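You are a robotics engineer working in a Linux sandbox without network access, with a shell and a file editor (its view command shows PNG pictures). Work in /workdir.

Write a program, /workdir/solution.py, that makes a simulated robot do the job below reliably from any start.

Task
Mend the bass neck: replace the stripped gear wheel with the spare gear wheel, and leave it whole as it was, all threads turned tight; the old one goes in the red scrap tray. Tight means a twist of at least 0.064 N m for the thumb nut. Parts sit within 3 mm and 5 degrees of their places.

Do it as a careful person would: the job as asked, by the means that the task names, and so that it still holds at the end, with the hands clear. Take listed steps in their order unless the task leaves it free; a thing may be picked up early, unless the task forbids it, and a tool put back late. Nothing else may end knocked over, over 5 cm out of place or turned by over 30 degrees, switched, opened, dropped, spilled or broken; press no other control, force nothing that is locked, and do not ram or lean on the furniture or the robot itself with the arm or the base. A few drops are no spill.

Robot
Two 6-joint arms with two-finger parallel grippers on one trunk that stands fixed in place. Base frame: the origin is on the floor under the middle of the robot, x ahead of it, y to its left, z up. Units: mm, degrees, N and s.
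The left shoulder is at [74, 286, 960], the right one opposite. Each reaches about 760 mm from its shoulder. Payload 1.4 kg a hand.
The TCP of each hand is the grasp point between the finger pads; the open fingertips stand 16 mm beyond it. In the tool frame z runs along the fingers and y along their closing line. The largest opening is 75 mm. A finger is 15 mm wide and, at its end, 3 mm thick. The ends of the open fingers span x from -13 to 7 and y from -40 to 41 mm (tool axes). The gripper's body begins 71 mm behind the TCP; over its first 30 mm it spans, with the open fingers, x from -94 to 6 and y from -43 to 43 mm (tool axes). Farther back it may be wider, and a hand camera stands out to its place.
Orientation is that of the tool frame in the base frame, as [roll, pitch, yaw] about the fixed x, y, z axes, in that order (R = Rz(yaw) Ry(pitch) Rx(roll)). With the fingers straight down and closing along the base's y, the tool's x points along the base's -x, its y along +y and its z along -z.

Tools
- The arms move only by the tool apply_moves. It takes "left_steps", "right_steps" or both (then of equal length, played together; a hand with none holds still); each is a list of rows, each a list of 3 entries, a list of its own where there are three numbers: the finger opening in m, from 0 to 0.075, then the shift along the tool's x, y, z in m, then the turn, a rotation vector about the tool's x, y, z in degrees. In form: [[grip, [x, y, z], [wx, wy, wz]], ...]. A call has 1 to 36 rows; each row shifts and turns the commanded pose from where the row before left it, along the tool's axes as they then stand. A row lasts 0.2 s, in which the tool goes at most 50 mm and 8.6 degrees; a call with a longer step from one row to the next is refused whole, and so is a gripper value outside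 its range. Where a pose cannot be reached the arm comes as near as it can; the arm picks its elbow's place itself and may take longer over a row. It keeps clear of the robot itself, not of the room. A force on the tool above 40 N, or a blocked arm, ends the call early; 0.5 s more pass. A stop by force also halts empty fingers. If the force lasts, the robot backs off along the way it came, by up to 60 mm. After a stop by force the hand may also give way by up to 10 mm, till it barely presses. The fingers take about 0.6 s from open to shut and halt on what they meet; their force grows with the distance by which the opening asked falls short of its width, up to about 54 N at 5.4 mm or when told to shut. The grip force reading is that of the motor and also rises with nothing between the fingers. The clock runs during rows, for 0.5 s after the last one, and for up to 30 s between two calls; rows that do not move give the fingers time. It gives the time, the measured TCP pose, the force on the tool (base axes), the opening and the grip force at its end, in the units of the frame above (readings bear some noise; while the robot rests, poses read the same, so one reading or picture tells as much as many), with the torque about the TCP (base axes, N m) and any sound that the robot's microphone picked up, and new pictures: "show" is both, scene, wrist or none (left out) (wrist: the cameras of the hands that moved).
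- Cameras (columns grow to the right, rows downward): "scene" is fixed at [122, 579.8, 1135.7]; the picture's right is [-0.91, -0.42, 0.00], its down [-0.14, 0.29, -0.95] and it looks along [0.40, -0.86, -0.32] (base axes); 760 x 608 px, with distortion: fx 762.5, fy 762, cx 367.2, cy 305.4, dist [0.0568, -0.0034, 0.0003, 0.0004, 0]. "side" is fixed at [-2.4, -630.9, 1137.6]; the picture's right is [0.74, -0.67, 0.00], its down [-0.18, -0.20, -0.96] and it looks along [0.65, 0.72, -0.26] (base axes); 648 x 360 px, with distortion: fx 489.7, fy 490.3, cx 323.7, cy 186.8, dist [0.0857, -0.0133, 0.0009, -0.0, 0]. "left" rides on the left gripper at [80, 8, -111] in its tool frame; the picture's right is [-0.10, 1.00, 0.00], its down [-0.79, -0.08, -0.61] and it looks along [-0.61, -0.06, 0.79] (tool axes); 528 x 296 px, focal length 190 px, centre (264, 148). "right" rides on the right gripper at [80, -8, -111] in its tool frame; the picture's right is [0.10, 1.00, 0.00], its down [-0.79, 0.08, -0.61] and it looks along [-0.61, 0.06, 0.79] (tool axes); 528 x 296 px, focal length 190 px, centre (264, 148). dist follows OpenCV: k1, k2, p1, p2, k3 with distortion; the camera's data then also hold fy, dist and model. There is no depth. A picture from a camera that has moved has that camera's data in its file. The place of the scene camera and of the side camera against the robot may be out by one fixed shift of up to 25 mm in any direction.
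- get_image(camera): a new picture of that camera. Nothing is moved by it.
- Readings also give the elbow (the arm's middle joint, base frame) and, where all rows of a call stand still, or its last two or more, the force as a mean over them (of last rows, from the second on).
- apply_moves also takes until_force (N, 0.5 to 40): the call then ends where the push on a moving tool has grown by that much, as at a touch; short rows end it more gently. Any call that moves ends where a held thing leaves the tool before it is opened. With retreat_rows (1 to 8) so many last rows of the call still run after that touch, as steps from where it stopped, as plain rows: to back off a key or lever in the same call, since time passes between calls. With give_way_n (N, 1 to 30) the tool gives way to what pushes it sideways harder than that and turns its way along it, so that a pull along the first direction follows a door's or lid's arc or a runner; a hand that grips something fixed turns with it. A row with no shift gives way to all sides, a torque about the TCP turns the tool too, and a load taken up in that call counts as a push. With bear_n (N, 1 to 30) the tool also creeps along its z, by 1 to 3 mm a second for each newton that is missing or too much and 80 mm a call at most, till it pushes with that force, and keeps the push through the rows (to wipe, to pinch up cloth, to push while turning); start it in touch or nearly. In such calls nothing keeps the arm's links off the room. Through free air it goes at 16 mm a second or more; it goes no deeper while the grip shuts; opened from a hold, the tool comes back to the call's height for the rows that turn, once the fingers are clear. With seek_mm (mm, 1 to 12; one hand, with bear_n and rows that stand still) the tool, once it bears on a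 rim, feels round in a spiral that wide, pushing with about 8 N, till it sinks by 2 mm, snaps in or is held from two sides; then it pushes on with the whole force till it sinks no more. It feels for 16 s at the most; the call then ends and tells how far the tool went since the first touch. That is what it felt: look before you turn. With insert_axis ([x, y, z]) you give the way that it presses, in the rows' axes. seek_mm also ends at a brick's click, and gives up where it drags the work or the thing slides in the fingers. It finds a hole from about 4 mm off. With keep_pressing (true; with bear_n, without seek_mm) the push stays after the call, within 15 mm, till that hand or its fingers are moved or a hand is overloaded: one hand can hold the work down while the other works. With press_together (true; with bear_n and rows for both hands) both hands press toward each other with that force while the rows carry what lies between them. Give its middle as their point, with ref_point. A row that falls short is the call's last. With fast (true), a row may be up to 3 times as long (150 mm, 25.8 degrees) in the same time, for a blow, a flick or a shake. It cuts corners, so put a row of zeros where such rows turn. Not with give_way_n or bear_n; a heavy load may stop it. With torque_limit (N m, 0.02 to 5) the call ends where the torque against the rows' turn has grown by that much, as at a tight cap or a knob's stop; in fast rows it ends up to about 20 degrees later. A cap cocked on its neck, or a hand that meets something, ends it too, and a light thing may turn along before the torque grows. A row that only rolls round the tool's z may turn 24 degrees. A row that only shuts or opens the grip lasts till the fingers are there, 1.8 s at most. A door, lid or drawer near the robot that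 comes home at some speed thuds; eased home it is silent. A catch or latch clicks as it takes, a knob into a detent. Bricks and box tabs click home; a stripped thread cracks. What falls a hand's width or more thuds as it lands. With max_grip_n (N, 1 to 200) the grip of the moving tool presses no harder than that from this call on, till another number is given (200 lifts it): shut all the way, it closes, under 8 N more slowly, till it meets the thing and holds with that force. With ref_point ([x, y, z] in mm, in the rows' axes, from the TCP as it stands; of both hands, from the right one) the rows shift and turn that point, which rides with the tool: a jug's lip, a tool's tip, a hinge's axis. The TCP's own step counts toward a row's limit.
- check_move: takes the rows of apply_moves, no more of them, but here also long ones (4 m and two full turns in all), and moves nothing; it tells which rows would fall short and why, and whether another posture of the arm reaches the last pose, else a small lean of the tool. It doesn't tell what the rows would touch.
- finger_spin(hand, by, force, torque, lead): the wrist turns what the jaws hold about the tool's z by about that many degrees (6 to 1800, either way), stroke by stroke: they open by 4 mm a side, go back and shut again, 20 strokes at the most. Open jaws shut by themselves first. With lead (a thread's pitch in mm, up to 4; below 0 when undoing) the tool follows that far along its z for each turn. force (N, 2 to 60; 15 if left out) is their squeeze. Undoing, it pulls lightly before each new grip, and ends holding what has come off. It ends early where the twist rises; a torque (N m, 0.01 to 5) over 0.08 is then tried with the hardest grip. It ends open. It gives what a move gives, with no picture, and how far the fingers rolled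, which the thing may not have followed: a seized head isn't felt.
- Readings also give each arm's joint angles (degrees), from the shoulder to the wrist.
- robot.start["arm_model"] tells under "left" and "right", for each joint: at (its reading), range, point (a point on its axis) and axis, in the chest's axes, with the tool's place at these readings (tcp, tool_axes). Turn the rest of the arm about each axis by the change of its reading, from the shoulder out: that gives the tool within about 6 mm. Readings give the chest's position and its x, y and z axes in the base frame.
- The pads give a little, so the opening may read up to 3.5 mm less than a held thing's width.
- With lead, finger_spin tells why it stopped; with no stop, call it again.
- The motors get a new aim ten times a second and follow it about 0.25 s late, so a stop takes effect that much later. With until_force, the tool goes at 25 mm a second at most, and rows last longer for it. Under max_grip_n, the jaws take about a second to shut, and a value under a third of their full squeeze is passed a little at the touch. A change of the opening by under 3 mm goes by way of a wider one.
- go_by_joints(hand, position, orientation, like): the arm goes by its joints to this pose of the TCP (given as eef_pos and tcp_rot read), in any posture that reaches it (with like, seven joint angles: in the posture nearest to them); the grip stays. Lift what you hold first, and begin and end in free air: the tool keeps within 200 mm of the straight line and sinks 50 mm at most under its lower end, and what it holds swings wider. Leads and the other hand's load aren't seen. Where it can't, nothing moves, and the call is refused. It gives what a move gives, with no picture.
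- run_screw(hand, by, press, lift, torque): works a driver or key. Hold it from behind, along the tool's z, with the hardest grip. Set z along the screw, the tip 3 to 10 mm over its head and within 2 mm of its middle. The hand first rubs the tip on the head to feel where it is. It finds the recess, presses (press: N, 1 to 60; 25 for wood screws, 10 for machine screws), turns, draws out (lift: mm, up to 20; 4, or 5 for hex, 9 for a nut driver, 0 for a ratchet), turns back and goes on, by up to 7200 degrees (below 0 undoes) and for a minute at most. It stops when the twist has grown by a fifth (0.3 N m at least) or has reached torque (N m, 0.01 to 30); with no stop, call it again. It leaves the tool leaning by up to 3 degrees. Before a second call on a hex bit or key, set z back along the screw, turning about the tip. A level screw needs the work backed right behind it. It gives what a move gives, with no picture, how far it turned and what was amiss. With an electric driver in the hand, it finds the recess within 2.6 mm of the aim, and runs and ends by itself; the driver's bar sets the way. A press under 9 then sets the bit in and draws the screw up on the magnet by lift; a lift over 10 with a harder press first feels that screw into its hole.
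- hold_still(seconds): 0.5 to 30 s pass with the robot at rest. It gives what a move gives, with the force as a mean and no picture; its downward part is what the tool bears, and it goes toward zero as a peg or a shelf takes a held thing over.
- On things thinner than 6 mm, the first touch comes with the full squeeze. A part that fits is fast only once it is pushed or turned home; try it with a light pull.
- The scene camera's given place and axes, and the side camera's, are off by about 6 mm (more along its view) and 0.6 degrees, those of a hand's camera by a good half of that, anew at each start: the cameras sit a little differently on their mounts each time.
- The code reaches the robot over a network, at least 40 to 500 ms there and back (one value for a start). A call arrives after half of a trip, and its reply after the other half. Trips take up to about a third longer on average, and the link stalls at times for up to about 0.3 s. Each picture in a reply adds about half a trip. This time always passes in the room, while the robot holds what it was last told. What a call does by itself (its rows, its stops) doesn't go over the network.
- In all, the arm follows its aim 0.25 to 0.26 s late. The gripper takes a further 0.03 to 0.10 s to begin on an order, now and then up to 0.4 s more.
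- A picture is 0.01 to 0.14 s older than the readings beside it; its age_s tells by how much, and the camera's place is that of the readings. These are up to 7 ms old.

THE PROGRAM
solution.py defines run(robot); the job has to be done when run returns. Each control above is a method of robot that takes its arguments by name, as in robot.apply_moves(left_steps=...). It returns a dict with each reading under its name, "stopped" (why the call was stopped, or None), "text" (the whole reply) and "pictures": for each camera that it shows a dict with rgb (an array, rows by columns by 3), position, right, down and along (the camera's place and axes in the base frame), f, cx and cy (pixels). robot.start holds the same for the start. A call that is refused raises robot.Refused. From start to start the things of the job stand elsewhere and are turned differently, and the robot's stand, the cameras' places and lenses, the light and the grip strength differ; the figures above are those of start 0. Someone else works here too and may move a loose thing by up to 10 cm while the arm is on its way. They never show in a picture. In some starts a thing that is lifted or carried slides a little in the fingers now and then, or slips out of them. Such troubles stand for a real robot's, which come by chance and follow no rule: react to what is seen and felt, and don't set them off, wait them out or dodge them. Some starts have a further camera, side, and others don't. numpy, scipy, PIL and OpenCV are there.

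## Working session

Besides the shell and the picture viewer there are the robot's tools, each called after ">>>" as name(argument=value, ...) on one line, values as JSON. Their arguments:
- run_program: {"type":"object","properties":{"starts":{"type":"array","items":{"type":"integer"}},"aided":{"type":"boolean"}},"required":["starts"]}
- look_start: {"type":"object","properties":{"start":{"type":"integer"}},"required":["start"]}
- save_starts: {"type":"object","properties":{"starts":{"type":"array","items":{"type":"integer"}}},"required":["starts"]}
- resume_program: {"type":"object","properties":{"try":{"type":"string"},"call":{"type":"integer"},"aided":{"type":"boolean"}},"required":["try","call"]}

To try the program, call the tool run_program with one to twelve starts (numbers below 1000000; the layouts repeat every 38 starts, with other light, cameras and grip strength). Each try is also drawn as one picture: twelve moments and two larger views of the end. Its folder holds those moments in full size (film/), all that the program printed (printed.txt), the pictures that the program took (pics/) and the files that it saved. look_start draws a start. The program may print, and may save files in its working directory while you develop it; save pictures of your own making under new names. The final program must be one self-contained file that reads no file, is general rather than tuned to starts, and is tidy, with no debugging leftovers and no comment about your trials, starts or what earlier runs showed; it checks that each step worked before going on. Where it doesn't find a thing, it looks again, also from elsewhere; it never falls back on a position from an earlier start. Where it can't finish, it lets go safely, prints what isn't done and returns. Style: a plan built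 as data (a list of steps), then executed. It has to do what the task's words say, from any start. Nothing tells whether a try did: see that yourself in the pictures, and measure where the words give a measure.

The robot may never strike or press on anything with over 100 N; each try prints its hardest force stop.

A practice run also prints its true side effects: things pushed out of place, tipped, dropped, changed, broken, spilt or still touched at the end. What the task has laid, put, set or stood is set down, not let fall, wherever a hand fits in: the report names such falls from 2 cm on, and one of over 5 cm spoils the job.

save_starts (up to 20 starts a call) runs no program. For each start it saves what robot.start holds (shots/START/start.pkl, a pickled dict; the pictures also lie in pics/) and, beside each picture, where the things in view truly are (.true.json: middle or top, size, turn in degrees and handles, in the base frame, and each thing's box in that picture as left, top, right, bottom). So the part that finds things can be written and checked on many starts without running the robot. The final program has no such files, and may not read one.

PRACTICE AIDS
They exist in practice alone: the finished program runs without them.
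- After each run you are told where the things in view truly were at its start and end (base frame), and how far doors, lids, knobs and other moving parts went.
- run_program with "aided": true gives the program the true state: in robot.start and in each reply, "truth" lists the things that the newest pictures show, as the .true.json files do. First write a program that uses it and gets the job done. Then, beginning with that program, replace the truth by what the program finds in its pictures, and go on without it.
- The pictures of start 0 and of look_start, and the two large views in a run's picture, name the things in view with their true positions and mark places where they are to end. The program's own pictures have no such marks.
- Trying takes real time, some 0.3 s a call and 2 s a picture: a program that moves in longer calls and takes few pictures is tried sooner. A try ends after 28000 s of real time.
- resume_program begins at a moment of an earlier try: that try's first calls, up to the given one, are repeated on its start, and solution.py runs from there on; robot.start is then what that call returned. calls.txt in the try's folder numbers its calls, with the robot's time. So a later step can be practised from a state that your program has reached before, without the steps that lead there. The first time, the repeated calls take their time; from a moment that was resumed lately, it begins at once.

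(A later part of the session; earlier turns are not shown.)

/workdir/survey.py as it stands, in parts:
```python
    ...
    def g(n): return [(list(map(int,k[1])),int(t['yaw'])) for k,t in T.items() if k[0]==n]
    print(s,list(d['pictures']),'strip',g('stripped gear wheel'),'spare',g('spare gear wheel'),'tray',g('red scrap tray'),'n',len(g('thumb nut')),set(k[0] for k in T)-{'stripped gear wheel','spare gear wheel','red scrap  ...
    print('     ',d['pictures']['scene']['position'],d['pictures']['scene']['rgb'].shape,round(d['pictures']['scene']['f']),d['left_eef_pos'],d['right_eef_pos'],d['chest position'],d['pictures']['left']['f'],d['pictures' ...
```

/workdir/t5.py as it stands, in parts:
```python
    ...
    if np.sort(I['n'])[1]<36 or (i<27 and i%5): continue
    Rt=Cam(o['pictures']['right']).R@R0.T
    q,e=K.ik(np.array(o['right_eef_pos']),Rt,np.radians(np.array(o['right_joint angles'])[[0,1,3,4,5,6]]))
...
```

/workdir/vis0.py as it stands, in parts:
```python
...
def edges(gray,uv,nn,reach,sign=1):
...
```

```bash
cd /workdir; mkdir -p src; cat > src/a_base.py <<'E'
"""Replace the stripped gear wheel of a bass tuner, guided by the hand cameras.

Lengths are in mm and angles in radians, unless a name says otherwise.
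"""
import itertools
from collections import namedtuple

import cv2
import numpy as np
from scipy import ndimage
from scipy.optimize import least_squares
from scipy.spatial.transform import Rotation

UP = np.array([0.0, 0.0, 1.0])
DEG = np.pi / 180

# The parts of a tuner; seat is the height of a part's underside below the top of the stack.
Part = namedtuple("Part", "name radius height seat")
NUT = Part("thumb nut", 9.0, 8.0, 8.0)
WASHER = Part("washer", 8.0, 5.0, 13.0)
OLD = Part("stripped gear wheel", 13.0, 8.0, 21.0)
SPARE = Part("spare gear wheel", 13.0, 8.0, 21.0)
TUNER_GRID = (76.0, 54.0)       # along and across the neck
STACK_OVER_TABLE = 82.0

# The right gripper in its tool frame (the left one is its mirror image).
TIP = 16.0
FINGER = np.array([(-44.0, 2.05, -26.55), (-17.85, 0.2, 1.75), (-4.8, 0.1, 15.7), (5.15, 0.2, 15.95),
                   (5.85, 2.6, 16.35), (5.95, 7.5, -11.1), (6.3, 24.05, -51.4)])
CAMERA_PLACE = np.array([80.3, -8.0, -110.6])
CAMERA_AXES = Rotation.from_matrix([[0.0973, -0.7868, -0.6095], [0.9953, 0.0768, 0.0598],
                                    [-0.0003, -0.6124, 0.7906]]).as_matrix()


class Trouble(Exception):
    """A step that did not work out."""


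# ---------------------------------------------------------------- geometry

def turn(vector):
    return cv2.Rodrigues(np.asarray(vector, float))[0]


def turn_vector(matrix):
    return Rotation.from_matrix(matrix).as_rotvec()


def pointing(heading, lean=0.0):
    """Tool axes for fingers that point down, leaning by lean towards where the camera faces."""
    return turn([0, 0, heading]) @ np.diag([-1.0, 1.0, -1.0]) @ turn([0, -lean, 0])


def heading_of(axes):
    return np.arctan2(-axes[0, 1], axes[1, 1])


def length(vector):
    return float(np.linalg.norm(vector))


def unit(vectors):
    return vectors / np.maximum(np.linalg.norm(vectors, axis=-1, keepdims=True), 1e-9)


def at_height(point, z):
    return np.array([point[0], point[1], z], float)


def circle(count):
    angle = (np.arange(count) + 0.5) * 2 * np.pi / count
    return np.stack([np.cos(angle), np.sin(angle), 0 * angle], -1)


class Chain:
    """An arm's kinematics."""
    JOINTS = [0, 1, 3, 4, 5, 6]

    def __init__(self, start, side):
        model = start["arm_model"][side]
        chest = np.array(start["chest position"], float)
        axes = np.array(start["chest axes"], float).T
        self.home = np.radians(np.array(model["at"])[self.JOINTS])
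        self.low, self.high = np.radians(np.array(model["range"])[self.JOINTS]).T
        self.points = np.array(model["point"])[self.JOINTS] @ axes.T + chest
        self.axes = unit(np.array(model["axis"])[self.JOINTS] @ axes.T)
        self.tcp = axes @ model["tcp"] + chest
        self.tool = Rotation.from_matrix(axes @ np.array(model["tool_axes"]).T).as_matrix()

    def links(self, joints):
        rot, shift, axes, points = np.eye(3), np.zeros(3), [], []
        for axis, point, angle in zip(self.axes, self.points, joints - self.home):
            axes.append(rot @ axis)
            points.append(rot @ point + shift)
            rot = rot @ turn(axis * angle)
            shift = points[-1] - rot @ point
        return rot @ self.tcp + shift, rot @ self.tool, np.array(axes), np.array(points)

    def pose(self, joints):
        return self.links(joints)[:2]

    def solve(self, place, rot, joints):
        """Joint angles for a pose, near the given ones; None if out of reach. Limits aren't looked at."""
        for _ in range(40):
            tcp, tool, axes, points = self.links(joints)
            miss = np.r_[place - tcp, 200 * turn_vector(rot @ tool.T)]
            if length(miss) < 0.01:
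                return joints
            slope = np.vstack([np.cross(axes, tcp - points).T, 200 * axes.T])
            step = np.linalg.solve(slope.T @ slope + 20 * np.eye(6), slope.T @ miss)
            joints = joints + step * min(1.0, 0.4 / np.abs(step).max())
        return None

    def room(self, joints):
        """The least angle that is left to a joint's end or to a straight elbow."""
        return min((joints - self.low).min(), (self.high - joints).min(), joints[2] - 14 * DEG)


# ---------------------------------------------------------------- pictures

def sample(image, pixels):
    flat = pixels.reshape(-1, 2)
    values = ndimage.map_coordinates(image, [flat[:, 1], flat[:, 0]], order=1, mode="nearest")
    return values.reshape(pixels.shape[:-1])


def find_edges(image, pixels, normals, reach):
    """Along each normal, the offset and the strength of the best rising edge within reach."""
    along = np.arange(-reach - 1, reach + 1.01, 0.25)
    profile = sample(image, pixels[:, None] + along[None, :, None] * normals[:, None])
    rise = ndimage.gaussian_filter1d(profile[:, 4:] - profile[:, :-4], 1.5, axis=1)
    along = along[2:-2]
    peak = np.zeros(rise.shape, bool)
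    peak[:, 1:-1] = (rise[:, 1:-1] >= rise[:, 2:]) & (rise[:, 1:-1] > rise[:, :-2])
    score = peak * np.sqrt(np.maximum(rise, 0)) * np.exp(-0.5 * (along / (0.9 * reach)) ** 2)
    best, row = np.clip(score.argmax(1), 1, len(along) - 2), np.arange(len(pixels))
    before, top, after = rise[row, best - 1], rise[row, best], rise[row, best + 1]
    fine = np.clip(0.5 * (before - after) / np.minimum(before - 2 * top + after, -1e-6), -1, 1)
    return along[best] + 0.25 * fine, top * peak[row, best]


def fit_edges(measure, prior, reaches, start=None, noise=0.4):
    """Fit parameters of prior covariance prior to edges.

    measure(x, reach) gives each edge's offset in pixels, its weight and the offset's slope by x.
    Returns the parameters, their covariance and which edges agree with them.
    """
    stiffness = np.linalg.inv(prior)
    x = np.zeros(len(prior)) if start is None else np.array(start, float)
    for reach in reaches:
        offset, trust, slope = measure(x, reach)
        step = np.zeros(len(x))
        for _ in range(6):
            miss = offset - slope @ step
            weight = trust / (1 + (miss / (0.25 * reach)) ** 2) ** 2 / noise ** 2
            normal = slope.T @ (slope * weight[:, None]) + stiffness
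            step = np.linalg.solve(normal, slope.T @ (weight * offset) - stiffness @ x)
        x = x + step
    return x, np.linalg.inv(normal), (trust > 0.2) & (np.abs(miss) < 0.55)


class View:
    """A picture and the pose of the camera that took it."""

    def __init__(self, picture, place=None, axes=None):
        self.picture = picture
        self.rgb = picture["rgb"].astype(np.float32)
        self.grey = self.rgb.mean(2)
        self.free = np.ones(self.grey.shape, np.float32)
        self.focal = np.array([picture["f"], picture.get("fy", picture["f"])])
        self.centre = np.array([picture["cx"], picture["cy"]]) - 0.5
        self.bend = picture["dist"][:2] if "dist" in picture else (0.0, 0.0)
        self.place = np.array(picture["position"], float) if place is None else place
        self.axes = np.array([picture[k] for k in ("right", "down", "along")]).T if axes is None else axes

    def posed(self, place, axes):
        view = object.__new__(View)
        view.__dict__.update(self.__dict__, place=place, axes=axes)
        return view

    def moved(self, x):
        return self.posed(self.place + x[:3], turn(x[3:6]) @ self.axes)

    def stretch(self, flat):
        square = np.minimum((flat ** 2).sum(-1, keepdims=True), 2.0)
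        return 1 + self.bend[0] * square + self.bend[1] * square ** 2

    def project(self, points):
        local = (np.asarray(points) - self.place) @ self.axes
        flat = local[..., :2] / np.maximum(local[..., 2:], 1e-3)
        return self.centre + self.focal * flat * self.stretch(flat)

    def on_plane(self, pixels, z):
        bent = flat = (np.asarray(pixels, float) - self.centre) / self.focal
        for _ in range(4):
            flat = bent / self.stretch(flat)
        rays = np.concatenate([flat, np.ones(flat.shape[:-1] + (1,))], -1) @ self.axes.T
        return self.place + rays * (z - self.place[2]) / np.minimum(rays[..., 2:], -1e-3)

    def sees(self, pixels):
        """1 where a pixel is in the picture and clear of the gripper."""
        size = np.array(self.grey.shape[::-1])
        inside = ((pixels > 2) & (pixels < size - 3)).all(-1)
        return inside * (sample(self.free, pixels) > 0.99)

    def from_above(self, image, middle, half, step=1.0):
        """The image as a map of the level plane through middle: values, validity and the points."""
        line = np.arange(-half, half + 1e-6, step)
        points = np.stack(np.broadcast_arrays(line[None] + middle[0], line[:, None] + middle[1], middle[2]), -1)
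        pixels = np.clip(self.project(points), -1e4, 1e4).astype(np.float32)
        return cv2.remap(image, pixels, None, cv2.INTER_LINEAR), self.sees(pixels) > 0, points

    def normals(self, points, tangents, outward):
        """Pixels of outline points, and the outline's normals there."""
        pixels = self.project(points)
        along = self.project(points + 0.01 * tangents) - pixels
        normals = unit(np.stack([along[:, 1], -along[:, 0]], -1))
        side = ((self.project(points + 0.01 * outward) - pixels) * normals).sum(1)
        return pixels, normals * np.where(side < 0, -1, 1)[:, None]

    def outline(self, top, radius, height, count=48, axes=np.eye(3)):
        """The outline of an upright cylinder: its points, their pixels and the normals."""
        outward = circle(count) @ axes.T
        points = top + radius * outward
        points -= np.outer(((self.place - points) * outward).sum(1) > 0, height * axes[:, 2])
        return (points,) + self.normals(points, np.cross(axes[:, 2], outward), outward)

    def shift_slope(self, points, normals):
        """How far edges move along their normals as the points shift."""
        pixels = self.project(points)
        return np.stack([((self.project(points + 0.01 * e) - pixels) * normals).sum(1) * 100
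                         for e in np.eye(3)], -1)

    def pose_slope(self, points, normals):
        """How far edges move along their normals as the camera shifts and turns."""
        slope = self.shift_slope(points, normals)
        return -np.hstack([slope, np.cross(points - self.place, slope)])

    def hide(self, points, margin=3):
        corners = np.clip(self.project(points), -3000, 3000)
        hull = cv2.convexHull(np.round(corners * 16).astype(np.int32))
        cv2.fillConvexPoly(self.free, hull, 0.0, cv2.LINE_8, 4)
        cv2.polylines(self.free, [hull], True, 0.0, margin, cv2.LINE_8, 4)


class Mount:
    """Where a hand's camera sits in the tool frame, found from the fingers' outline in its pictures."""
    SAMPLES = (8, 5, 4, 2, 8, 12)

    def __init__(self, side):
        self.mirror = np.array([1.0, 1.0 if side == "right" else -1.0, 1.0])
        self.place = CAMERA_PLACE * self.mirror
        self.axes = self.mirror[:, None] * CAMERA_AXES * [self.mirror[1], 1, 1]
        self.shots = []
        self.nominal = (self.place, self.axes)

    def finger_outline(self, view, opening):
        points, tangents, flip = [], [], []
        for side in (1, -1):
            corners = (FINGER + [0, opening / 2, 0]) * [1, side, 1]
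            for a, b, count in zip(corners, corners[1:], self.SAMPLES):
                for share in (np.arange(count) + 1) / (count + 1):
                    points.append(a + share * (b - a))
                    tangents.append(side * (b - a))
        points = np.array(points)
        pixels = view.project(points)
        along = view.project(points + 0.01 * np.array(tangents)) - pixels
        return points, pixels, unit(np.stack([along[:, 1], -along[:, 0]], -1))

    def learn(self, picture, opening):
        """Take in one more picture of the wide open, empty fingers."""
        self.shots.append((View(picture, *self.nominal), opening))
        shifts = np.array(list(itertools.product(np.arange(-11.0, 11.1), repeat=3)))
        score = 0
        for view, width in self.shots[-3:]:
            points, _, normals = self.finger_outline(view, width)
            light = ndimage.gaussian_filter(np.log(view.grey + 10), 0.8)
            pixels = view.project(points[None] - shifts[:, None])
            rise = sample(light, pixels + 1.5 * normals) - sample(light, pixels - 1.5 * normals)
            score = score + np.clip(rise, -0.2, 0.4).mean(1)

        def measure(x, reach):
            found = []
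            for shot, gap in self.shots:
                shot = shot.moved(x)
                spots, seen, outward = self.finger_outline(shot, gap)
                offset, strength = find_edges(shot.grey, seen, outward, reach)
                found.append((offset, np.clip((strength - 5) / 15, 0, 1), shot.pose_slope(spots, outward)))
            return [np.concatenate(column) for column in zip(*found)]

        prior = np.diag([3.0] * 3 + [0.3 * DEG] * 3) ** 2
        x, _, _ = fit_edges(measure, prior, (3, 2, 1.5, 1.5), np.r_[shifts[score.argmax()], 0, 0, 0], 0.25)
        fitted = self.shots[0][0].moved(x)
        self.place, self.axes = fitted.place, fitted.axes

    def view(self, picture, opening):
        """The picture as a view in the tool frame, with the gripper masked."""
        view = View(picture, self.place, self.axes)
        base = np.array([(6.3, 25.5, -68.0), (6.0, 0.0, -68.0), (-90.0, 2.0, -68.0), (-90.0, 25.5, -68.0)])
        for side in (1, -1):
            for piece in (FINGER[1:6], np.vstack([FINGER[[0, 1, 5, 6]], base])):
                view.hide((piece + [0, opening / 2, 0]) * [1, side, 1])
        view.hide(np.array(list(itertools.product((7.0, -90.0), (-48.0, 48.0), (-61.0, -115.0)))))
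        return view
E
cat > src/b_arm.py <<'E'


# ---------------------------------------------------------------- the arms

class Arm:
    """One arm: its motion, and its true pose as far as the readings and the pictures tell it.

    The true pose is that of the joint readings plus an error. The error (an offset and some play
    in each joint, and a shift of the whole) is estimated by a Kalman filter from sightings of the nuts.
    """
    PLAY = np.array([0.15, 0.15, 0.25, 0.25, 0.2, 0.2]) * DEG
    STICKING = np.array([0.2, 0.5, 0.45, -0.3, 0.12, 0.25]) * DEG

    def __init__(self, robot, side):
        self.robot, self.side = robot, side
        self.chain = Chain(robot.start, side)
        self.mount = Mount(side)
        self.error = np.zeros(15)
        self.doubt = np.diag(np.r_[np.array([1.5, 2, 3, 3, 3, 3]) * DEG, self.PLAY, [6.0] * 3]) ** 2
        self.joints = self.chain.home
        self.read(robot.start)
        self.aim = self.joints
        self.grip = 75.0
        self.mount.learn(robot.start["pictures"][side], self.opening)

    def read(self, reply):
        self.reply = reply
        self.opening = reply[self.side + "_opening"]
        self.force = np.array(reply[self.side + "_contact_force"])
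        rough = np.radians(np.array(reply[self.side + "_joint angles"])[Chain.JOINTS])
        rot = Rotation.from_euler("xyz", reply[self.side + "_tcp_rot"], degrees=True).as_matrix()
        joints = self.chain.solve(np.array(reply[self.side + "_eef_pos"]), rot, rough)
        joints = rough if joints is None else joints
        moved, self.joints = np.abs(joints - self.joints), joints
        kept = np.exp(-0.2 - moved / (0.5 * DEG))
        fade = np.r_[np.ones(6), kept, np.ones(3)]
        self.error = self.error * fade
        drift = (0.04 * DEG) ** 2 * moved / DEG
        self.doubt = np.outer(fade, fade) * self.doubt + np.diag(np.r_[drift, self.PLAY ** 2 * (1 - kept ** 2), 0, 0, 0])

    @property
    def slack(self):
        return self.error[:6] + self.error[6:12]

    def pose(self, joints=None):
        """The true pose of the tool."""
        place, rot = self.chain.pose((self.joints if joints is None else joints) + self.slack)
        return place + self.error[12:], rot

    def joints_for(self, place, rot, near=None):
        """The joint readings at which the tool truly has this pose; None if there are none."""
        if near is None:
            out = place - self.chain.points[0]
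            near = np.array([np.arctan2(out[1], out[0]) * self.chain.axes[0, 2], 0.8, 1.2, 1.1, np.pi / 2, 0.0])
            twist = turn_vector(self.chain.pose(near)[1].T @ rot)[2]
            near[5] = twist * np.sign(self.chain.axes[5] @ self.chain.tool[:, 2])
        joints = self.chain.solve(place - self.error[12:], rot, near + self.slack)
        return None if joints is None else joints - self.slack

    def room_at(self, place, rot):
        joints = self.joints_for(place, rot)
        return -np.pi if joints is None else self.chain.room(joints)

    # -- seeing

    def view(self):
        """The hand camera's latest picture, posed as the filter has it."""
        if self.side not in self.reply.get("pictures", {}):
            self.reply["pictures"] = self.robot.get_image(camera=self.side)["pictures"]
        place, rot = self.pose()
        view = self.mount.view(self.reply["pictures"][self.side], self.opening)
        return view.posed(place + rot @ view.place, rot @ view.axes)

    def camera_doubt(self, view):
        """The slope of the camera's pose by the filter's state, and the pose's covariance."""
        _, _, axes, points = self.chain.links(self.joints + self.slack)
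        by_joint = np.vstack([np.cross(axes, view.place - self.error[12:] - points).T, axes.T])
        slope = np.hstack([by_joint, by_joint, np.eye(6, 3)])
        return slope, slope @ self.doubt @ slope.T + np.diag([0.1] * 3 + [0.05 * DEG] * 3) ** 2

    def correct(self, view, change, left):
        """Take in that the camera's pose differs from the view's by change, with the covariance left."""
        slope, spread = self.camera_doubt(view)
        gain = self.doubt @ slope.T @ np.linalg.inv(spread)
        self.error = self.error + gain @ change
        self.doubt = self.doubt - gain @ (spread - left) @ gain.T

    # -- moving

    def play(self, path, grips=None, **options):
        """Send the arm's aim through these joint readings, a row for each. Tells whether it went through."""
        grips = [self.grip] * len(path) if grips is None else grips
        show = options.pop("show", "none")
        for first in range(0, len(path), 36):
            rows, (place, rot) = [], self.chain.pose(self.aim)
            for joints, grip in zip(path[first:first + 36], grips[first:first + 36]):
                next_place, next_rot = self.chain.pose(joints)
                rows.append([float(grip) / 1000, (rot.T @ (next_place - place) / 1000).tolist(),
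                             np.degrees(turn_vector(rot.T @ next_rot)).tolist()])
                place, rot, self.aim, self.grip = next_place, next_rot, joints, grip
            last = first + 36 >= len(path)
            self.read(self.robot.apply_moves(**{self.side + "_steps": rows}, show=show if last else "none", **options))
            if self.reply["stopped"] or "out of reach" in self.reply["text"]:
                self.aim = self.joints
                return False
        return True

    def line(self, place, rot, start=None, step=25.0):
        """Joint readings along the straight line to a true pose, from the aim or from start."""
        joints = self.aim if start is None else start
        origin, tool = self.pose(joints)
        goal = self.joints_for(place, rot)
        if goal is None or self.chain.room(goal) < 0:
            raise Trouble(f"the {self.side} arm can't reach {np.round(place)}")
        count = int(max(1, np.ceil(length(place - origin) / step), np.ceil(np.abs(goal - joints).max() / (6 * DEG)),
                        np.ceil(length(turn_vector(tool.T @ rot)) / (6 * DEG))))
        path, first = [], joints
        for share in np.arange(1, count + 1) / count:
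            blend = first + share * (goal - first)
            joints = self.joints_for(origin + share * (place - origin), self.pose(blend)[1], blend)
            path.append(joints if joints is not None and self.chain.room(joints) > 0 else blend)
        return self.in_small_steps(first, path)

    def in_small_steps(self, joints, path):
        fine = []
        for goal in path:
            (a, rot_a), (b, rot_b) = self.chain.pose(joints), self.chain.pose(goal)
            count = int(max(length(b - a) / 40, length(turn_vector(rot_a.T @ rot_b)) / (7.5 * DEG))) + 1
            fine += [joints + (goal - joints) * (k + 1) / count for k in range(count)]
            joints = goal
        return fine

    def shake(self, joints):
        """A dying wiggle about these readings, which frees the joints from their friction."""
        return [joints + self.STICKING * size * (-1) ** k for k, size in enumerate(np.linspace(2, 0.2, 12))] + [joints]

    def go(self, *poses, grip=None, settle=False, step=25.0, **options):
        """Go in straight lines through true poses."""
        path = []
        for place, rot in poses:
            path += self.line(place, rot, path[-1] if path else None, step)
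        path += [path[-1]] + (self.shake(path[-1]) if settle else [path[-1]])
        self.grip = self.grip if grip is None else grip
        done = self.play(path, **options)
        if settle:
            self.aim = self.joints
        return done

    def fingers(self, opening, rows=3, **options):
        self.grip = opening
        return self.play([self.aim] * rows, **options)
E
cat > src/c_head.py <<'E'


# ---------------------------------------------------------------- the headstock

def nut_like_spots(view, middle, half):
    """Dark rings round a bright stud in the level plane through middle: rows of x, y and contrast."""
    light, valid, points = view.from_above(np.log(view.rgb.max(2) + 8), middle, half)
    radius = np.hypot(*np.mgrid[-14:15, -14:15])

    def mean(image, low, high):
        ring = ((radius >= low) & (radius < high)).astype(np.float32)
        return cv2.filter2D(image.astype(np.float32), -1, ring / ring.sum())

    body = mean(light, 4.5, 7.5)
    score = np.minimum(ndimage.maximum_filter(mean(light, 0, 1.6), 3) - body, mean(light, 10.5, 13) - body)
    score *= mean(valid, 0, 7) > 0.8
    peaks = (score == ndimage.maximum_filter(score, 11)) & (score > 0.3)
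    spots = np.c_[points[peaks][:, :2], score[peaks]]
    return spots[np.argsort(-spots[:, 2])[:14]]


def fit_nuts(view, tops, prior, start=None, reaches=(4, 3, 2, 1.5, 1.5)):
    """The change of the camera's pose that lays the nuts' outlines on the picture."""
    def measure(x, reach):
        moved = view.moved(x)
        points, pixels, normals = map(np.concatenate, zip(*[moved.outline(t, NUT.radius, NUT.height) for t in tops]))
        pixels = pixels + x[6] * normals
        offset, strength = find_edges(view.grey, pixels, normals, reach)
        trust = np.clip((strength - 6) / 20, 0, 1) * view.sees(pixels)
        return offset, trust, np.c_[moved.pose_slope(points, normals), np.ones(len(points))]

    spread = np.diag([0.0] * 6 + [0.15 ** 2])
    spread[:6, :6] = prior
    x, left, good = fit_edges(measure, spread, reaches, None if start is None else np.r_[start, 0])
    return x[:6], left[:6, :6], good.reshape(len(tops), -1).mean(1)


class Head:
    """The four tuners. All places are reckoned from where their nuts were first seen."""

    def __init__(self, middle, heading):
        self.middle, self.heading = np.array(middle, float), heading
        self.along, self.across = turn([0, 0, heading])[:, :2].T
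        self.tops = np.array([self.middle + (a * TUNER_GRID[0] * self.along + b * TUNER_GRID[1] * self.across) / 2
                              for a in (-1, 1) for b in (-1, 1)])
        self.marks = list(range(4))
        self.table = self.middle[2] - STACK_OVER_TABLE

    def guesses(self, view, prior):
        """Changes of the camera's pose that lay the nuts on nut-like spots, the likeliest first."""
        tops, spots = self.tops[self.marks], nut_like_spots(view, self.middle, 110)
        whiten, tried = np.linalg.inv(np.linalg.cholesky(prior)), {}
        for top, spot in itertools.product(tops, spots):
            gaps = np.linalg.norm(spots[None, :, :2] - (tops - top)[:, None, :2] - spot[:2], axis=2)
            pairs = tuple((k, j) for k, j in enumerate(gaps.argmin(1)) if gaps[k, j] < 14)
            if len(pairs) < 2 or pairs in tried or length(spot[:2] - top[:2]) > 60:
                continue
            mine, seen = map(list, zip(*pairs))
            pixels = view.project(np.c_[spots[seen, :2], tops[mine, 2]])
            fit = least_squares(lambda x: np.r_[(view.moved(x).project(tops[mine]) - pixels).ravel(), whiten @ x],
                                np.zeros(6), x_scale=[1] * 3 + [0.01] * 3)
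            tried[pairs] = (fit.cost - 6 * len(pairs), fit.x)
        return [x for _, x in sorted(tried.values(), key=lambda entry: entry[0])[:3]]

    def sight(self, arm):
        """Correct the arm's pose by the nuts in its picture. Gives the number of nuts that were seen."""
        view = arm.view()
        prior, tops = arm.camera_doubt(view)[1], self.tops[self.marks]
        shown = np.array([view.sees(view.outline(top, NUT.radius, NUT.height)[1]).mean() for top in tops])
        fits = [fit_nuts(view, tops, prior)]
        if fits[0][2].sum() < 0.7 * shown.sum():
            fits += [fit_nuts(view, tops, prior, start) for start in self.guesses(view, prior)]
        change, left, shares = max(fits, key=lambda fit: fit[2].sum())
        count = int((shares > 0.5).sum())
        if count < 1 or shares.sum() < 0.55 * shown.sum():
            return 0
        arm.correct(view, change, left)
        return count
E
cat > dev.py <<'E'
import glob,pickle,os,numpy as np
np.set_printoptions(precision=2,suppress=True,linewidth=200,formatter={'float':lambda x:'%.2f'%x})
def load(g):
    for f in sorted(glob.glob('/workdir/src/*.py')): exec(compile(open(f).read(),f,'exec'),g)
def extra(o): return ' | '.join(l for l in o['text'].split('\n') if l and not l.startswith(('left_','right_','chest','clock','right joints','left joints')))
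def tru(o,name,near=None):
    T=[t for t in o.get('truth',[]) if t['name']==name]
    if near is not None: T=sorted(T,key=lambda t:np.linalg.norm(np.array(t['centre'])-near))[:1]
    return [(t['centre'],t['tilt'],t['yaw']) for t in T]
E
cat > solution.py <<'E'
import sys; sys.path.insert(0,'/workdir')
from dev import *
load(globals())
def run(robot):
    L=Arm(robot,'left');R=Arm(robot,'right')
    L.go((np.array([230,280,1050.]),pointing(0)))
    H=Head([450.3,-68.8,822],-45*DEG); top=H.tops[1] if H.tops[1][0]<410 else H.tops[0]
    print(H.tops,top)
    def rep(t):
        n=H.sight(R); p,M=R.pose()
        print(t,R.reply['clock'],n,'tip',p+TIP*M[:,2]-top,'tilt',M[:2,2]/DEG,'hd %.1f'%(heading_of(M)/DEG),'F',R.force,R.reply['right_torque'],R.opening,R.reply['right_gripper_force'],extra(R.reply),tru(R.reply,'thumb nut',top))
    for z,h in[(900,0),(880,-45),(880,110),(870,45)]:
        R.go((at_height(top,z),pointing(h*DEG)),show='wrist');rep('look');R.mount.learn(R.reply['pictures']['right'],R.opening);print(R.mount.place,R.error[:6]/DEG,R.error[12:])
    M=pointing(45*DEG)
    for dz in (8,8,-6,-6):
        R.go((top+UP*(TIP+dz),M),grip=30,settle=True,show='wrist');rep('hover')
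    R.fingers(0,max_grip_n=15,show='both');rep('grip')
    for i in range(4):
        R.read(robot.finger_spin(hand='right',by=-720,lead=-1.0,force=15));R.aim=R.joints;rep('spin')
    robot.get_image(camera='scene')
E
cat > tidy.sh <<'E'
E
rm tidy.sh
```

```text
(no output)
```

>>> run_program(starts=[1], aided=true)

```text
start 1: the program crashed; ended at 0 s after 0 calls; force stops 0; side effects: none; picture: runs/008_start1/film.png
truly, at the start (base frame, mm): brass gear wheel middle [458.0, -114.0, 805.0], turned 135.0 degrees; nylon thrust washer middle [458.0, -114.0, 812.0], turned 135.0 degrees; brass gear wheel middle [496.0, -76.0, 805.0], turned 135.0 degrees; nylon thrust washer middle [496.0, -76.0, 812.0], turned 135.0 degrees; spare gear wheel middle [360.0, 51.0, 744.0], turned 142.0 degrees; nylon thrust washer middle [404.0, -61.0, 812.0], turned 135.0 degrees; brass gear wheel middle [443.0, -23.0, 805.0], turned 135.0 degrees; nylon thrust washer middle [443.0, -23.0, 812.0], turned 135.0 degrees; thumb nut middle [458.0, -114.0, 818.0], turned 135.0 degrees; thumb nut middle [496.0, -76.0, 818.0], turned 135.0 degrees; thumb nut middle [404.0, -61.0, 818.0], turned 135.0 degrees; thumb nut middle [443.0, -23.0, 818.0], turned 135.0 degrees; stripped gear wheel middle [404.0, -61.0, 805.0], turned 135.0 degrees; red scrap tray top [539.0, 63.0, 744.0], turned -46.0 degrees; red pole magnet middle [339.0, 144.0, 752.0], turned -45.0 degrees; blue pole magnet middle [371.0, 113.0, 752.0], turned -45.0 degrees
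truly, at the end (base frame, mm): brass gear wheel middle [458.0, -114.0, 805.0], turned 135.0 degrees; nylon thrust washer middle [458.0, -114.0, 812.0], turned 135.0 degrees; brass gear wheel middle [496.0, -76.0, 805.0], turned 135.0 degrees; nylon thrust washer middle [496.0, -76.0, 812.0], turned 135.0 degrees; spare gear wheel middle [360.0, 51.0, 744.0], turned 142.0 degrees; nylon thrust washer middle [404.0, -61.0, 812.0], turned 135.0 degrees; brass gear wheel middle [443.0, -23.0, 805.0], turned 135.0 degrees; nylon thrust washer middle [443.0, -23.0, 812.0], turned 135.0 degrees; thumb nut middle [458.0, -114.0, 818.0], turned 135.0 degrees; thumb nut middle [496.0, -76.0, 818.0], turned 135.0 degrees; thumb nut middle [404.0, -61.0, 818.0], turned 135.0 degrees; thumb nut middle [443.0, -23.0, 818.0], turned 135.0 degrees; stripped gear wheel middle [404.0, -61.0, 805.0], turned 135.0 degrees; red scrap tray top [539.0, 63.0, 744.0], turned -46.0 degrees; red pole magnet middle [339.0, 144.0, 752.0], turned -45.0 degrees; blue pole magnet middle [371.0, 113.0, 752.0], turned -45.0 degrees
Traceback (most recent call last):
  File "solution.py", line 6, in run
    L.go((np.array([230,280,1050.]),pointing(0)))
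    ~~~~^^^^^^^^^^^^^^^^^^^^^^^^^^^^^^^^^^^^^^^^^
  File "/workdir/src/b_arm.py", line 141, in go
    path += self.line(place, rot, path[-1] if path else None, step)
            ~~~~~~~~~^^^^^^^^^^^^^^^^^^^^^^^^^^^^^^^^^^^^^^^^^^^^^^
  File "/workdir/src/b_arm.py", line 114, in line
    raise Trouble(f"the {self.side} arm can't reach {np.round(place)}")
<run_path>.Trouble: the left arm can't reach [230.00 280.00 1050.00]
```

```bash
cd /workdir; sed -i 's/L.go((np.array(\[230,280,1050.\]),pointing(0)))/L.go((np.array([240,300,1000.]),pointing(0,5*DEG)))/' solution.py
```

```text
(no output)
```

>>> run_program(starts=[1], aided=true)

```text
start 1: the program ran to its end; ended at 269 s after 19 calls; force stops 0; side effects: neck gear stripped is still touched; bass neck is still touched; picture: runs/009_start1/film.png
truly, at the start (base frame, mm): brass gear wheel middle [458.0, -114.0, 805.0], turned 135.0 degrees; nylon thrust washer middle [458.0, -114.0, 812.0], turned 135.0 degrees; brass gear wheel middle [496.0, -76.0, 805.0], turned 135.0 degrees; nylon thrust washer middle [496.0, -76.0, 812.0], turned 135.0 degrees; spare gear wheel middle [360.0, 51.0, 744.0], turned 142.0 degrees; nylon thrust washer middle [404.0, -61.0, 812.0], turned 135.0 degrees; brass gear wheel middle [443.0, -23.0, 805.0], turned 135.0 degrees; nylon thrust washer middle [443.0, -23.0, 812.0], turned 135.0 degrees; thumb nut middle [458.0, -114.0, 818.0], turned 135.0 degrees; thumb nut middle [496.0, -76.0, 818.0], turned 135.0 degrees; thumb nut middle [404.0, -61.0, 818.0], turned 135.0 degrees; thumb nut middle [443.0, -23.0, 818.0], turned 135.0 degrees; stripped gear wheel middle [404.0, -61.0, 805.0], turned 135.0 degrees; red scrap tray top [539.0,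 63.0, 744.0], turned -46.0 degrees; red pole magnet middle [339.0, 144.0, 752.0], turned -45.0 degrees; blue pole magnet middle [371.0, 113.0, 752.0], turned -45.0 degrees
truly, at the end (base frame, mm): brass gear wheel middle [458.0, -114.0, 805.0], turned 135.0 degrees; nylon thrust washer middle [458.0, -114.0, 812.0], turned 135.0 degrees; brass gear wheel middle [496.0, -76.0, 805.0], turned 135.0 degrees; nylon thrust washer middle [496.0, -76.0, 812.0], turned 135.0 degrees; spare gear wheel middle [360.0, 51.0, 744.0], turned 142.0 degrees; nylon thrust washer middle [405.0, -61.0, 812.0], turned 135.0 degrees; brass gear wheel middle [443.0, -23.0, 805.0], turned 135.0 degrees; nylon thrust washer middle [443.0, -23.0, 812.0], turned 135.0 degrees; thumb nut middle [458.0, -115.0, 818.0], turned 135.0 degrees; thumb nut middle [496.0, -76.0, 818.0], turned 135.0 degrees; thumb nut middle [404.0, -61.0, 819.0], turned -156.0 degrees; thumb nut middle [443.0, -23.0, 818.0], turned 135.0 degrees; stripped gear wheel middle [404.0, -60.0, 805.0], turned 131.0 degrees; red scrap tray top [539.0, 63.0, 744.0], turned -46.0 degrees; blue pole magnet middle [371.0, 113.0, 752.0], turned -45.0 degrees; scrap tray middle [539.0, 63.0, 754.0], turned -46.0 degrees
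 -22.84 822.00]
 [458.08 -114.76 822.00]
 [496.26 -76.58 822.00]] [404.34 -61.02 822.00]
look 6.4 4 tip [0.71 -9.02 61.55] tilt [-1.39 -0.99] hd 1.7 F [-5.30 -3.00 -0.70] [0.0, -0.01, 0.03] 74.9 0.1  [([404.0, -61.0, 818.0], 0, 135.0)]
[79.88 -12.98 -108.16] [-0.39 0.83 -0.42 1.67 0.59 -2.04] [4.62 0.69 1.72]
look 9.8 4 tip [-2.93 0.29 37.84] tilt [-0.50 -0.61] hd -44.6 F [2.00 1.40 -0.90] [-0.02, 0.02, 0.05] 74.9 0.1  [([404.0, -61.0, 818.0], 0, 135.0)]
[79.89 -13.09 -108.13] [-0.32 0.91 -0.56 1.93 0.78 -2.01] [4.42 1.54 1.14]
look 16.7 3 tip [0.06 -3.93 38.10] tilt [-0.44 -0.25] hd 109.6 F [2.00 0.90 0.60] [-0.03, 0.0, -0.03] 74.9 0.1  [([404.0, -61.0, 818.0], 0, 135.0)]
[79.88 -13.03 -108.12] [-0.33 0.55 0.05 1.73 0.78 -1.89] [5.91 1.48 0.53]
look 20.8 4 tip [-3.12 2.75 35.21] tilt [-0.04 -0.01] hd 45.9 F [-6.80 -4.70 -0.80] [0.0, -0.03, -0.01] 74.9 0.2  [([404.0, -61.0, 818.0], 0, 135.0)]
[79.90 -13.12 -108.09] [-0.24 0.36 0.22 1.88 0.80 -1.91] [6.73 2.12 0.18]
hover 25.5 4 tip [1.37 -0.17 8.96] tilt [-0.02 -0.05] hd 44.9 F [-1.50 -0.90 0.90] [-0.05, -0.01, 0.02] 29.6 0.1  [([404.0, -61.0, 818.0], 0, 135.0)]
hover 29.2 4 tip [-0.11 -1.01 6.90] tilt [-0.07 -0.20] hd 44.8 F [5.20 2.70 0.00] [-0.02, 0.03, -0.02] 29.6 0.0  [([404.0, -61.0, 818.0], 0, 135.0)]
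hover 32.9 4 tip [-1.11 1.44 -7.29] tilt [-0.33 0.08] hd 45.2 F [-0.20 -0.20 -0.10] [0.0, 0.02, 0.04] 29.6 0.2  [([404.0, -61.0, 818.0], 0, 135.0)]
hover 36.6 4 tip [0.77 -0.09 -4.18] tilt [0.22 0.17] hd 45.1 F [0.40 0.70 0.00] [0.0, 0.01, -0.01] 29.6 0.1  [([404.0, -61.0, 818.0], 0, 135.0)]
grip 38.9 4 tip [0.37 0.32 -4.09] tilt [0.06 0.30] hd 45.1 F [1.30 0.60 0.00] [-0.04, -0.01, 0.03] 17.2 12.4  [([404.0, -61.0, 818.0], 0, 135.0)]
spin 112.1 3 tip [4.47 -3.28 -18.48] tilt [-0.26 -1.94] hd 159.3 F [0.90 0.70 0.60] [-0.05, 0.04, 0.01] 74.5 0.1 fingers rolled: -66.0 | strokes: 4 [([404.0, -61.0, 819.0], 0, -161.0)]
spin 183.5 3 tip [6.31 -2.39 -16.53] tilt [0.06 -3.20] hd 160.0 F [0.40 -0.70 0.10] [0.02, 0.0, -0.02] 74.5 0.1 fingers rolled: -2.0 | strokes: 2 [([405.0, -61.0, 819.0], 0, -160.0)]
spin 258.7 3 tip [1.35 -0.81 -14.19] tilt [-0.07 -3.46] hd 160.9 F [0.50 -0.20 0.60] [0.0, 0.02, 0.01] 74.9 0.1 fingers rolled: -3.0 | strokes: 3 [([405.0, -61.0, 819.0], 0, -156.0)]
spin 268.2 3 tip [2.22 2.99 -15.04] tilt [0.18 -2.91] hd 161.0 F [0.60 1.50 -0.20] [-0.04, 0.07, -0.12] 31.6 13.8 fingers rolled: 0.0 | strokes: 0 | stopped: the jaws are shut, and hold nothing [([404.0, -61.0, 819.0], 0, -156.0)]
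```

```bash
cd /workdir; cat >> dev.py <<'E'
def t6(R):
    tcp,_,A,P=R.chain.links(R.joints)
    return float(A[5]@(np.array(R.reply[R.side+'_torque'])+np.cross(tcp-P[5],R.force)/1000))
E
cat > solution.py <<'E'
import sys; sys.path.insert(0,'/workdir')
from dev import *
load(globals())
def run(robot):
    L=Arm(robot,'left');R=Arm(robot,'right')
    L.go((np.array([240,300,1000.]),pointing(0,5*DEG)))
    H=Head([450.3,-68.8,822],-45*DEG); top=H.tops[0]
    def rep(t,see=True):
        n=H.sight(R) if see else -1; p,M=R.pose()
        print(t,R.reply['clock'],n,'tip',p+TIP*M[:,2]-top,'tilt',M[:2,2]/DEG,'hd %.1f'%(heading_of(M)/DEG),'F',R.force,'t6 %.3f lag %.2f'%(t6(R),(R.aim-R.joints)[5]/DEG),R.opening,R.reply['right_gripper_force'],extra(R.reply),tru(R.reply,'thumb nut',top))
        return (p+TIP*M[:,2]-top)[2]
    for z,h in[(900,0),(880,110),(870,45),(870,-45)]:
        R.go((at_height(top,z),pointing(h*DEG)),show='wrist');H.sight(R);R.mount.learn(R.reply['pictures']['right'],R.opening)
    H.marks=[1,2,3]
    h0,h1=-55*DEG,125*DEG
    def arc(a,b,z0,z1,n=24):
        P=[];q=R.aim
        for s in np.arange(1,n+1)/n:
            q=R.joints_for(top+UP*(TIP+z0+s*(z1-z0)),pointing(a+s*(b-a)),q);P.append(q)
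        return R.in_small_steps(R.aim,P)
    R.go((top+UP*(TIP+8),pointing(h0)),grip=34,settle=True,show='wrist');rep('hover')
    z=-6.
    for i in range(22):
        R.go((top+UP*(TIP+z),pointing(h0)),settle=True,show='wrist');rep('at')
        R.fingers(0,2,max_grip_n=15)
        P=arc(h0,h1,z,z+3,26);R.play(P+[P[-1]]);rep('turned',False)
        R.go((top+UP*(TIP+z+14),pointing(h1)),step=5,show='wrist');zz=rep('pull')
        if zz>z+6: break
        z=zz-.0 if abs(zz-z)<1.5 else z+.5
        R.go((top+UP*(TIP+z),pointing(h1)));R.grip=34
        R.play([R.aim]*2+arc(h1,h0,z+2,z+2,26))
    R.go((top+UP*(TIP+30),pointing(h1)),show='both');rep('up')
E
```

```text
(no output)
```

>>> run_program(starts=[1], aided=true)

```text
start 1: the program ran to its end; ended at 275 s after 77 calls; force stops 0; side effects: neck nut2 is still touched; picture: runs/010_start1/film.png
truly, at the start (base frame, mm): brass gear wheel middle [458.0, -114.0, 805.0], turned 135.0 degrees; nylon thrust washer middle [458.0, -114.0, 812.0], turned 135.0 degrees; brass gear wheel middle [496.0, -76.0, 805.0], turned 135.0 degrees; nylon thrust washer middle [496.0, -76.0, 812.0], turned 135.0 degrees; spare gear wheel middle [360.0, 51.0, 744.0], turned 142.0 degrees; nylon thrust washer middle [404.0, -61.0, 812.0], turned 135.0 degrees; brass gear wheel middle [443.0, -23.0, 805.0], turned 135.0 degrees; nylon thrust washer middle [443.0, -23.0, 812.0], turned 135.0 degrees; thumb nut middle [458.0, -114.0, 818.0], turned 135.0 degrees; thumb nut middle [496.0, -76.0, 818.0], turned 135.0 degrees; thumb nut middle [404.0, -61.0, 818.0], turned 135.0 degrees; thumb nut middle [443.0, -23.0, 818.0], turned 135.0 degrees; stripped gear wheel middle [404.0, -61.0, 805.0],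 turned 135.0 degrees; red scrap tray top [539.0, 63.0, 744.0], turned -46.0 degrees; red pole magnet middle [339.0, 144.0, 752.0], turned -45.0 degrees; blue pole magnet middle [371.0, 113.0, 752.0], turned -45.0 degrees
truly, at the end (base frame, mm): brass gear wheel middle [458.0, -115.0, 805.0], turned 135.0 degrees; nylon thrust washer middle [458.0, -115.0, 812.0], turned 135.0 degrees; brass gear wheel middle [496.0, -76.0, 805.0], turned 135.0 degrees; nylon thrust washer middle [496.0, -76.0, 812.0], turned 135.0 degrees; spare gear wheel middle [360.0, 51.0, 744.0], turned 142.0 degrees; nylon thrust washer middle [404.0, -61.0, 812.0], turned 135.0 degrees; brass gear wheel middle [443.0, -23.0, 805.0], turned 135.0 degrees; nylon thrust washer middle [443.0, -23.0, 812.0], turned 135.0 degrees; thumb nut middle [458.0, -115.0, 818.0], turned 135.0 degrees; thumb nut middle [496.0, -76.0, 818.0], turned 135.0 degrees; thumb nut middle [403.0, -62.0, 849.0], turned 124.0 degrees; thumb nut middle [443.0, -23.0, 818.0], turned 135.0 degrees; stripped gear wheel middle [404.0, -61.0, 805.0], turned 135.0 degrees; red scrap tray top [539.0, 63.0, 744.0], turned -46.0 degrees; blue pole magnet middle [371.0, 113.0, 752.0], turned -45.0 degrees; scrap tray middle [539.0, 63.0, 754.0], turned -46.0 degrees
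0.97 0.22] tilt [-0.34 0.25] hd 124.7 F [5.30 2.00 -5.90] t6 -0.291 lag -0.01 17.2 13.5  [([404.0, -61.0, 822.0], 0, -56.0)]
at 178.7 2 tip [1.29 0.07 2.13] tilt [0.18 0.10] hd -54.9 F [-2.50 0.00 1.10] t6 -0.069 lag 0.00 33.9 0.1  [([404.0, -61.0, 822.0], 0, -56.0)]
turned 187.0 -1 tip [1.65 0.98 1.68] tilt [0.24 0.52] hd 124.4 F [4.50 4.30 -0.10] t6 -0.212 lag -0.48 17.2 14.1  [([404.0, -61.0, 822.0], 0, 124.0)]
pull 188.6 3 tip [-0.35 0.43 0.72] tilt [-0.17 0.30] hd 124.7 F [-0.50 -0.40 -4.90] t6 0.065 lag -0.22 17.2 13.7  [([404.0, -61.0, 822.0], 0, 124.0)]
at 200.0 2 tip [0.05 0.12 0.37] tilt [0.48 -0.32] hd -54.7 F [0.80 0.90 -0.10] t6 0.042 lag 0.00 33.9 0.0  [([404.0, -61.0, 822.0], 0, 124.0)]
turned 208.4 -1 tip [1.51 1.12 -0.67] tilt [-0.08 0.46] hd 124.6 F [1.30 1.10 0.70] t6 -0.027 lag -0.22 17.2 14.4  [([404.0, -61.0, 823.0], 0, -56.0)]
pull 210.0 3 tip [0.55 -0.78 -1.46] tilt [-0.38 0.35] hd 124.3 F [0.00 -0.80 -5.90] t6 0.066 lag -0.16 17.2 14.1  [([404.0, -61.0, 823.0], 0, -56.0)]
at 221.3 2 tip [0.07 0.81 -1.55] tilt [-0.25 -0.10] hd -54.8 F [0.00 -0.40 0.10] t6 0.011 lag 0.00 33.9 0.1  [([404.0, -61.0, 823.0], 0, -56.0)]
turned 229.7 -1 tip [1.40 1.12 -0.23] tilt [0.22 0.73] hd 124.5 F [0.90 0.70 0.90] t6 -0.019 lag -0.29 17.2 13.5  [([404.0, -61.0, 823.0], 0, 124.0)]
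pull 231.3 3 tip [0.29 -0.39 -0.97] tilt [-0.26 0.50] hd 124.6 F [-0.60 -0.80 -6.00] t6 0.089 lag -0.01 17.2 13.6  [([404.0, -61.0, 823.0], 0, 124.0)]
at 242.7 2 tip [0.64 0.45 -0.99] tilt [0.40 0.05] hd -54.8 F [3.30 1.80 -0.60] t6 0.133 lag 0.00 33.9 0.0  [([404.0, -61.0, 823.0], 0, 124.0)]
turned 251.0 -1 tip [1.39 0.41 -0.17] tilt [-0.15 0.60] hd 124.1 F [-3.40 -2.20 0.10] t6 0.246 lag -0.58 17.2 13.6  [([404.0, -61.0, 824.0], 0, -56.0)]
pull 252.7 3 tip [-0.07 0.02 -0.50] tilt [-0.53 0.53] hd 124.4 F [-0.30 -0.70 -5.10] t6 0.045 lag -0.21 17.2 13.8  [([404.0, -61.0, 824.0], 0, -56.0)]
at 264.0 2 tip [-0.61 -0.94 0.76] tilt [-0.01 -0.05] hd -55.0 F [-1.40 -0.90 0.20] t6 -0.061 lag 0.00 33.9 0.1  [([404.0, -61.0, 824.0], 0, -56.0)]
turned 272.4 -1 tip [1.40 1.09 1.86] tilt [0.13 0.58] hd 124.8 F [1.60 1.30 1.20] t6 -0.072 lag -0.04 17.2 14.2  [([404.0, -61.0, 824.0], 0, 124.0)]
pull 274.0 3 tip [-1.78 -1.48 9.60] tilt [-0.69 -0.04] hd 124.8 F [-0.40 0.50 -0.70] t6 0.034 lag 0.00 17.2 13.9  [([403.0, -63.0, 833.0], 1, 124.0)]
up 275.3 3 tip [-1.27 -1.15 25.69] tilt [-0.64 0.01] hd 124.9 F [0.50 -0.70 -0.40] t6 -0.012 lag 0.02 17.2 13.7  [([403.0, -62.0, 849.0], 0, 124.0)]
```

```bash
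cd /workdir; head -24 runs/010_start1/printed.txt
```

```text
hover 25.6 2 tip [0.56 0.31 10.48] tilt [0.21 0.07] hd -55.3 F [-1.70 -1.00 1.20] t6 -0.105 lag 0.00 33.5 0.1  [([404.0, -61.0, 818.0], 0, 135.0)]
at 29.3 2 tip [0.16 -1.31 -8.49] tilt [-0.01 -0.20] hd -55.0 F [0.80 -0.10 -0.20] t6 0.026 lag 0.00 33.5 0.0  [([404.0, -61.0, 818.0], 0, 135.0)]
turned 37.4 -1 tip [-1.90 3.45 -6.63] tilt [-0.85 0.79] hd 124.6 F [1.00 0.50 0.20] t6 -0.009 lag -0.50 17.2 13.7  [([404.0, -61.0, 819.0], 0, -57.0)]
pull 39.1 2 tip [-1.70 2.21 -7.92] tilt [-1.25 0.69] hd 124.8 F [1.20 0.60 -5.90] t6 -0.003 lag -0.13 17.2 14.3  [([404.0, -61.0, 819.0], 0, -56.0)]
at 50.4 2 tip [-0.30 0.26 -4.44] tilt [-0.19 0.05] hd -55.2 F [3.70 2.50 0.40] t6 0.256 lag 0.00 33.9 0.2  [([404.0, -61.0, 819.0], 0, -56.0)]
turned 58.8 -1 tip [0.26 2.29 -3.75] tilt [-0.01 0.38] hd 124.6 F [1.40 1.60 0.00] t6 -0.049 lag -0.51 17.2 13.0  [([404.0, -61.0, 819.0], 0, 124.0)]
pull 60.4 3 tip [0.22 -0.37 -4.78] tilt [-0.46 0.40] hd 124.6 F [-0.80 -0.30 -5.10] t6 0.081 lag -0.33 17.2 13.4  [([404.0, -61.0, 819.0], 0, 124.0)]
at 71.8 2 tip [-0.87 1.57 -5.10] tilt [0.17 -0.30] hd -54.6 F [0.30 -0.60 0.30] t6 -0.033 lag 0.00 33.9 0.0  [([404.0, -61.0, 819.0], 0, 124.0)]
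turned 80.1 -1 tip [0.87 0.20 -3.54] tilt [-0.08 0.29] hd 124.4 F [-2.20 -1.80 0.30] t6 0.163 lag -0.47 17.2 14.1  [([404.0, -61.0, 820.0], 0, -57.0)]
pull 81.8 3 tip [0.97 -1.39 -4.55] tilt [-0.39 0.25] hd 124.3 F [-0.20 0.40 -5.50] t6 0.043 lag -0.30 17.2 13.9  [([404.0, -61.0, 820.0], 0, -56.0)]
at 93.1 2 tip [0.71 2.18 -1.07] tilt [0.44 0.12] hd -55.1 F [-0.20 -0.60 0.20] t6 -0.001 lag 0.00 33.9 0.0  [([404.0, -61.0, 820.0], 0, -56.0)]
turned 101.5 -1 tip [1.63 0.28 -1.92] tilt [0.13 0.56] hd 124.6 F [1.80 2.10 2.20] t6 -0.080 lag -0.10 17.2 12.6  [([404.0, -61.0, 820.0], 0, 124.0)]
pull 103.1 3 tip [0.77 -1.01 -2.45] tilt [-0.26 0.51] hd 124.6 F [-1.40 -1.70 -5.60] t6 0.098 lag -0.02 17.2 12.8  [([404.0, -61.0, 820.0], 0, 124.0)]
at 114.5 2 tip [-1.53 0.08 -5.17] tilt [-0.21 -0.14] hd -54.7 F [1.40 0.40 -1.30] t6 0.078 lag 0.00 33.9 0.2  [([404.0, -61.0, 820.0], 0, 124.0)]
turned 122.8 -1 tip [1.59 0.48 -4.66] tilt [0.14 0.19] hd 124.5 F [0.90 1.80 -0.10] t6 -0.047 lag -0.38 17.2 14.8  [([404.0, -61.0, 821.0], 0, -56.0)]
pull 124.4 3 tip [0.54 -0.76 -5.58] tilt [-0.22 0.05] hd 124.4 F [-0.80 -1.30 -5.40] t6 0.117 lag -0.39 17.2 14.3  [([404.0, -61.0, 821.0], 0, -56.0)]
at 135.8 2 tip [-1.00 0.78 -3.00] tilt [0.12 -0.19] hd -55.0 F [-0.20 -1.20 0.50] t6 -0.026 lag 0.00 34.3 0.0  [([404.0, -61.0, 821.0], 0, -56.0)]
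turned 144.3 -1 tip [2.11 0.35 -1.26] tilt [0.08 0.31] hd 124.5 F [1.20 0.70 -0.60] t6 -0.028 lag -0.23 17.2 13.3  [([404.0, -61.0, 821.0], 0, 124.0)]
pull 146.0 3 tip [0.91 -1.22 -2.07] tilt [-0.36 0.20] hd 124.4 F [-0.50 -1.00 -5.40] t6 0.028 lag -0.09 17.2 14.0  [([404.0, -61.0, 821.0], 0, 124.0)]
at 157.3 2 tip [0.81 2.09 -0.56] tilt [0.29 0.08] hd -54.8 F [-1.50 1.00 -0.30] t6 -0.031 lag 0.00 33.9 0.0  [([404.0, -61.0, 821.0], 0, 124.0)]
turned 165.7 -1 tip [1.91 0.64 0.97] tilt [0.04 0.42] hd 124.6 F [1.10 1.20 0.40] t6 -0.042 lag -0.18 17.2 13.8  [([404.0, -61.0, 822.0], 0, -56.0)]
pull 167.3 3 tip [0.58 -0.97 0.22] tilt [-0.34 0.25] hd 124.7 F [5.30 2.00 -5.90] t6 -0.291 lag -0.01 17.2 13.5  [([404.0, -61.0, 822.0], 0, -56.0)]
at 178.7 2 tip [1.29 0.07 2.13] tilt [0.18 0.10] hd -54.9 F [-2.50 0.00 1.10] t6 -0.069 lag 0.00 33.9 0.1  [([404.0, -61.0, 822.0], 0, -56.0)]
turned 187.0 -1 tip [1.65 0.98 1.68] tilt [0.24 0.52] hd 124.4 F [4.50 4.30 -0.10] t6 -0.212 lag -0.48 17.2 14.1  [([404.0, -61.0, 822.0], 0, 124.0)]
```

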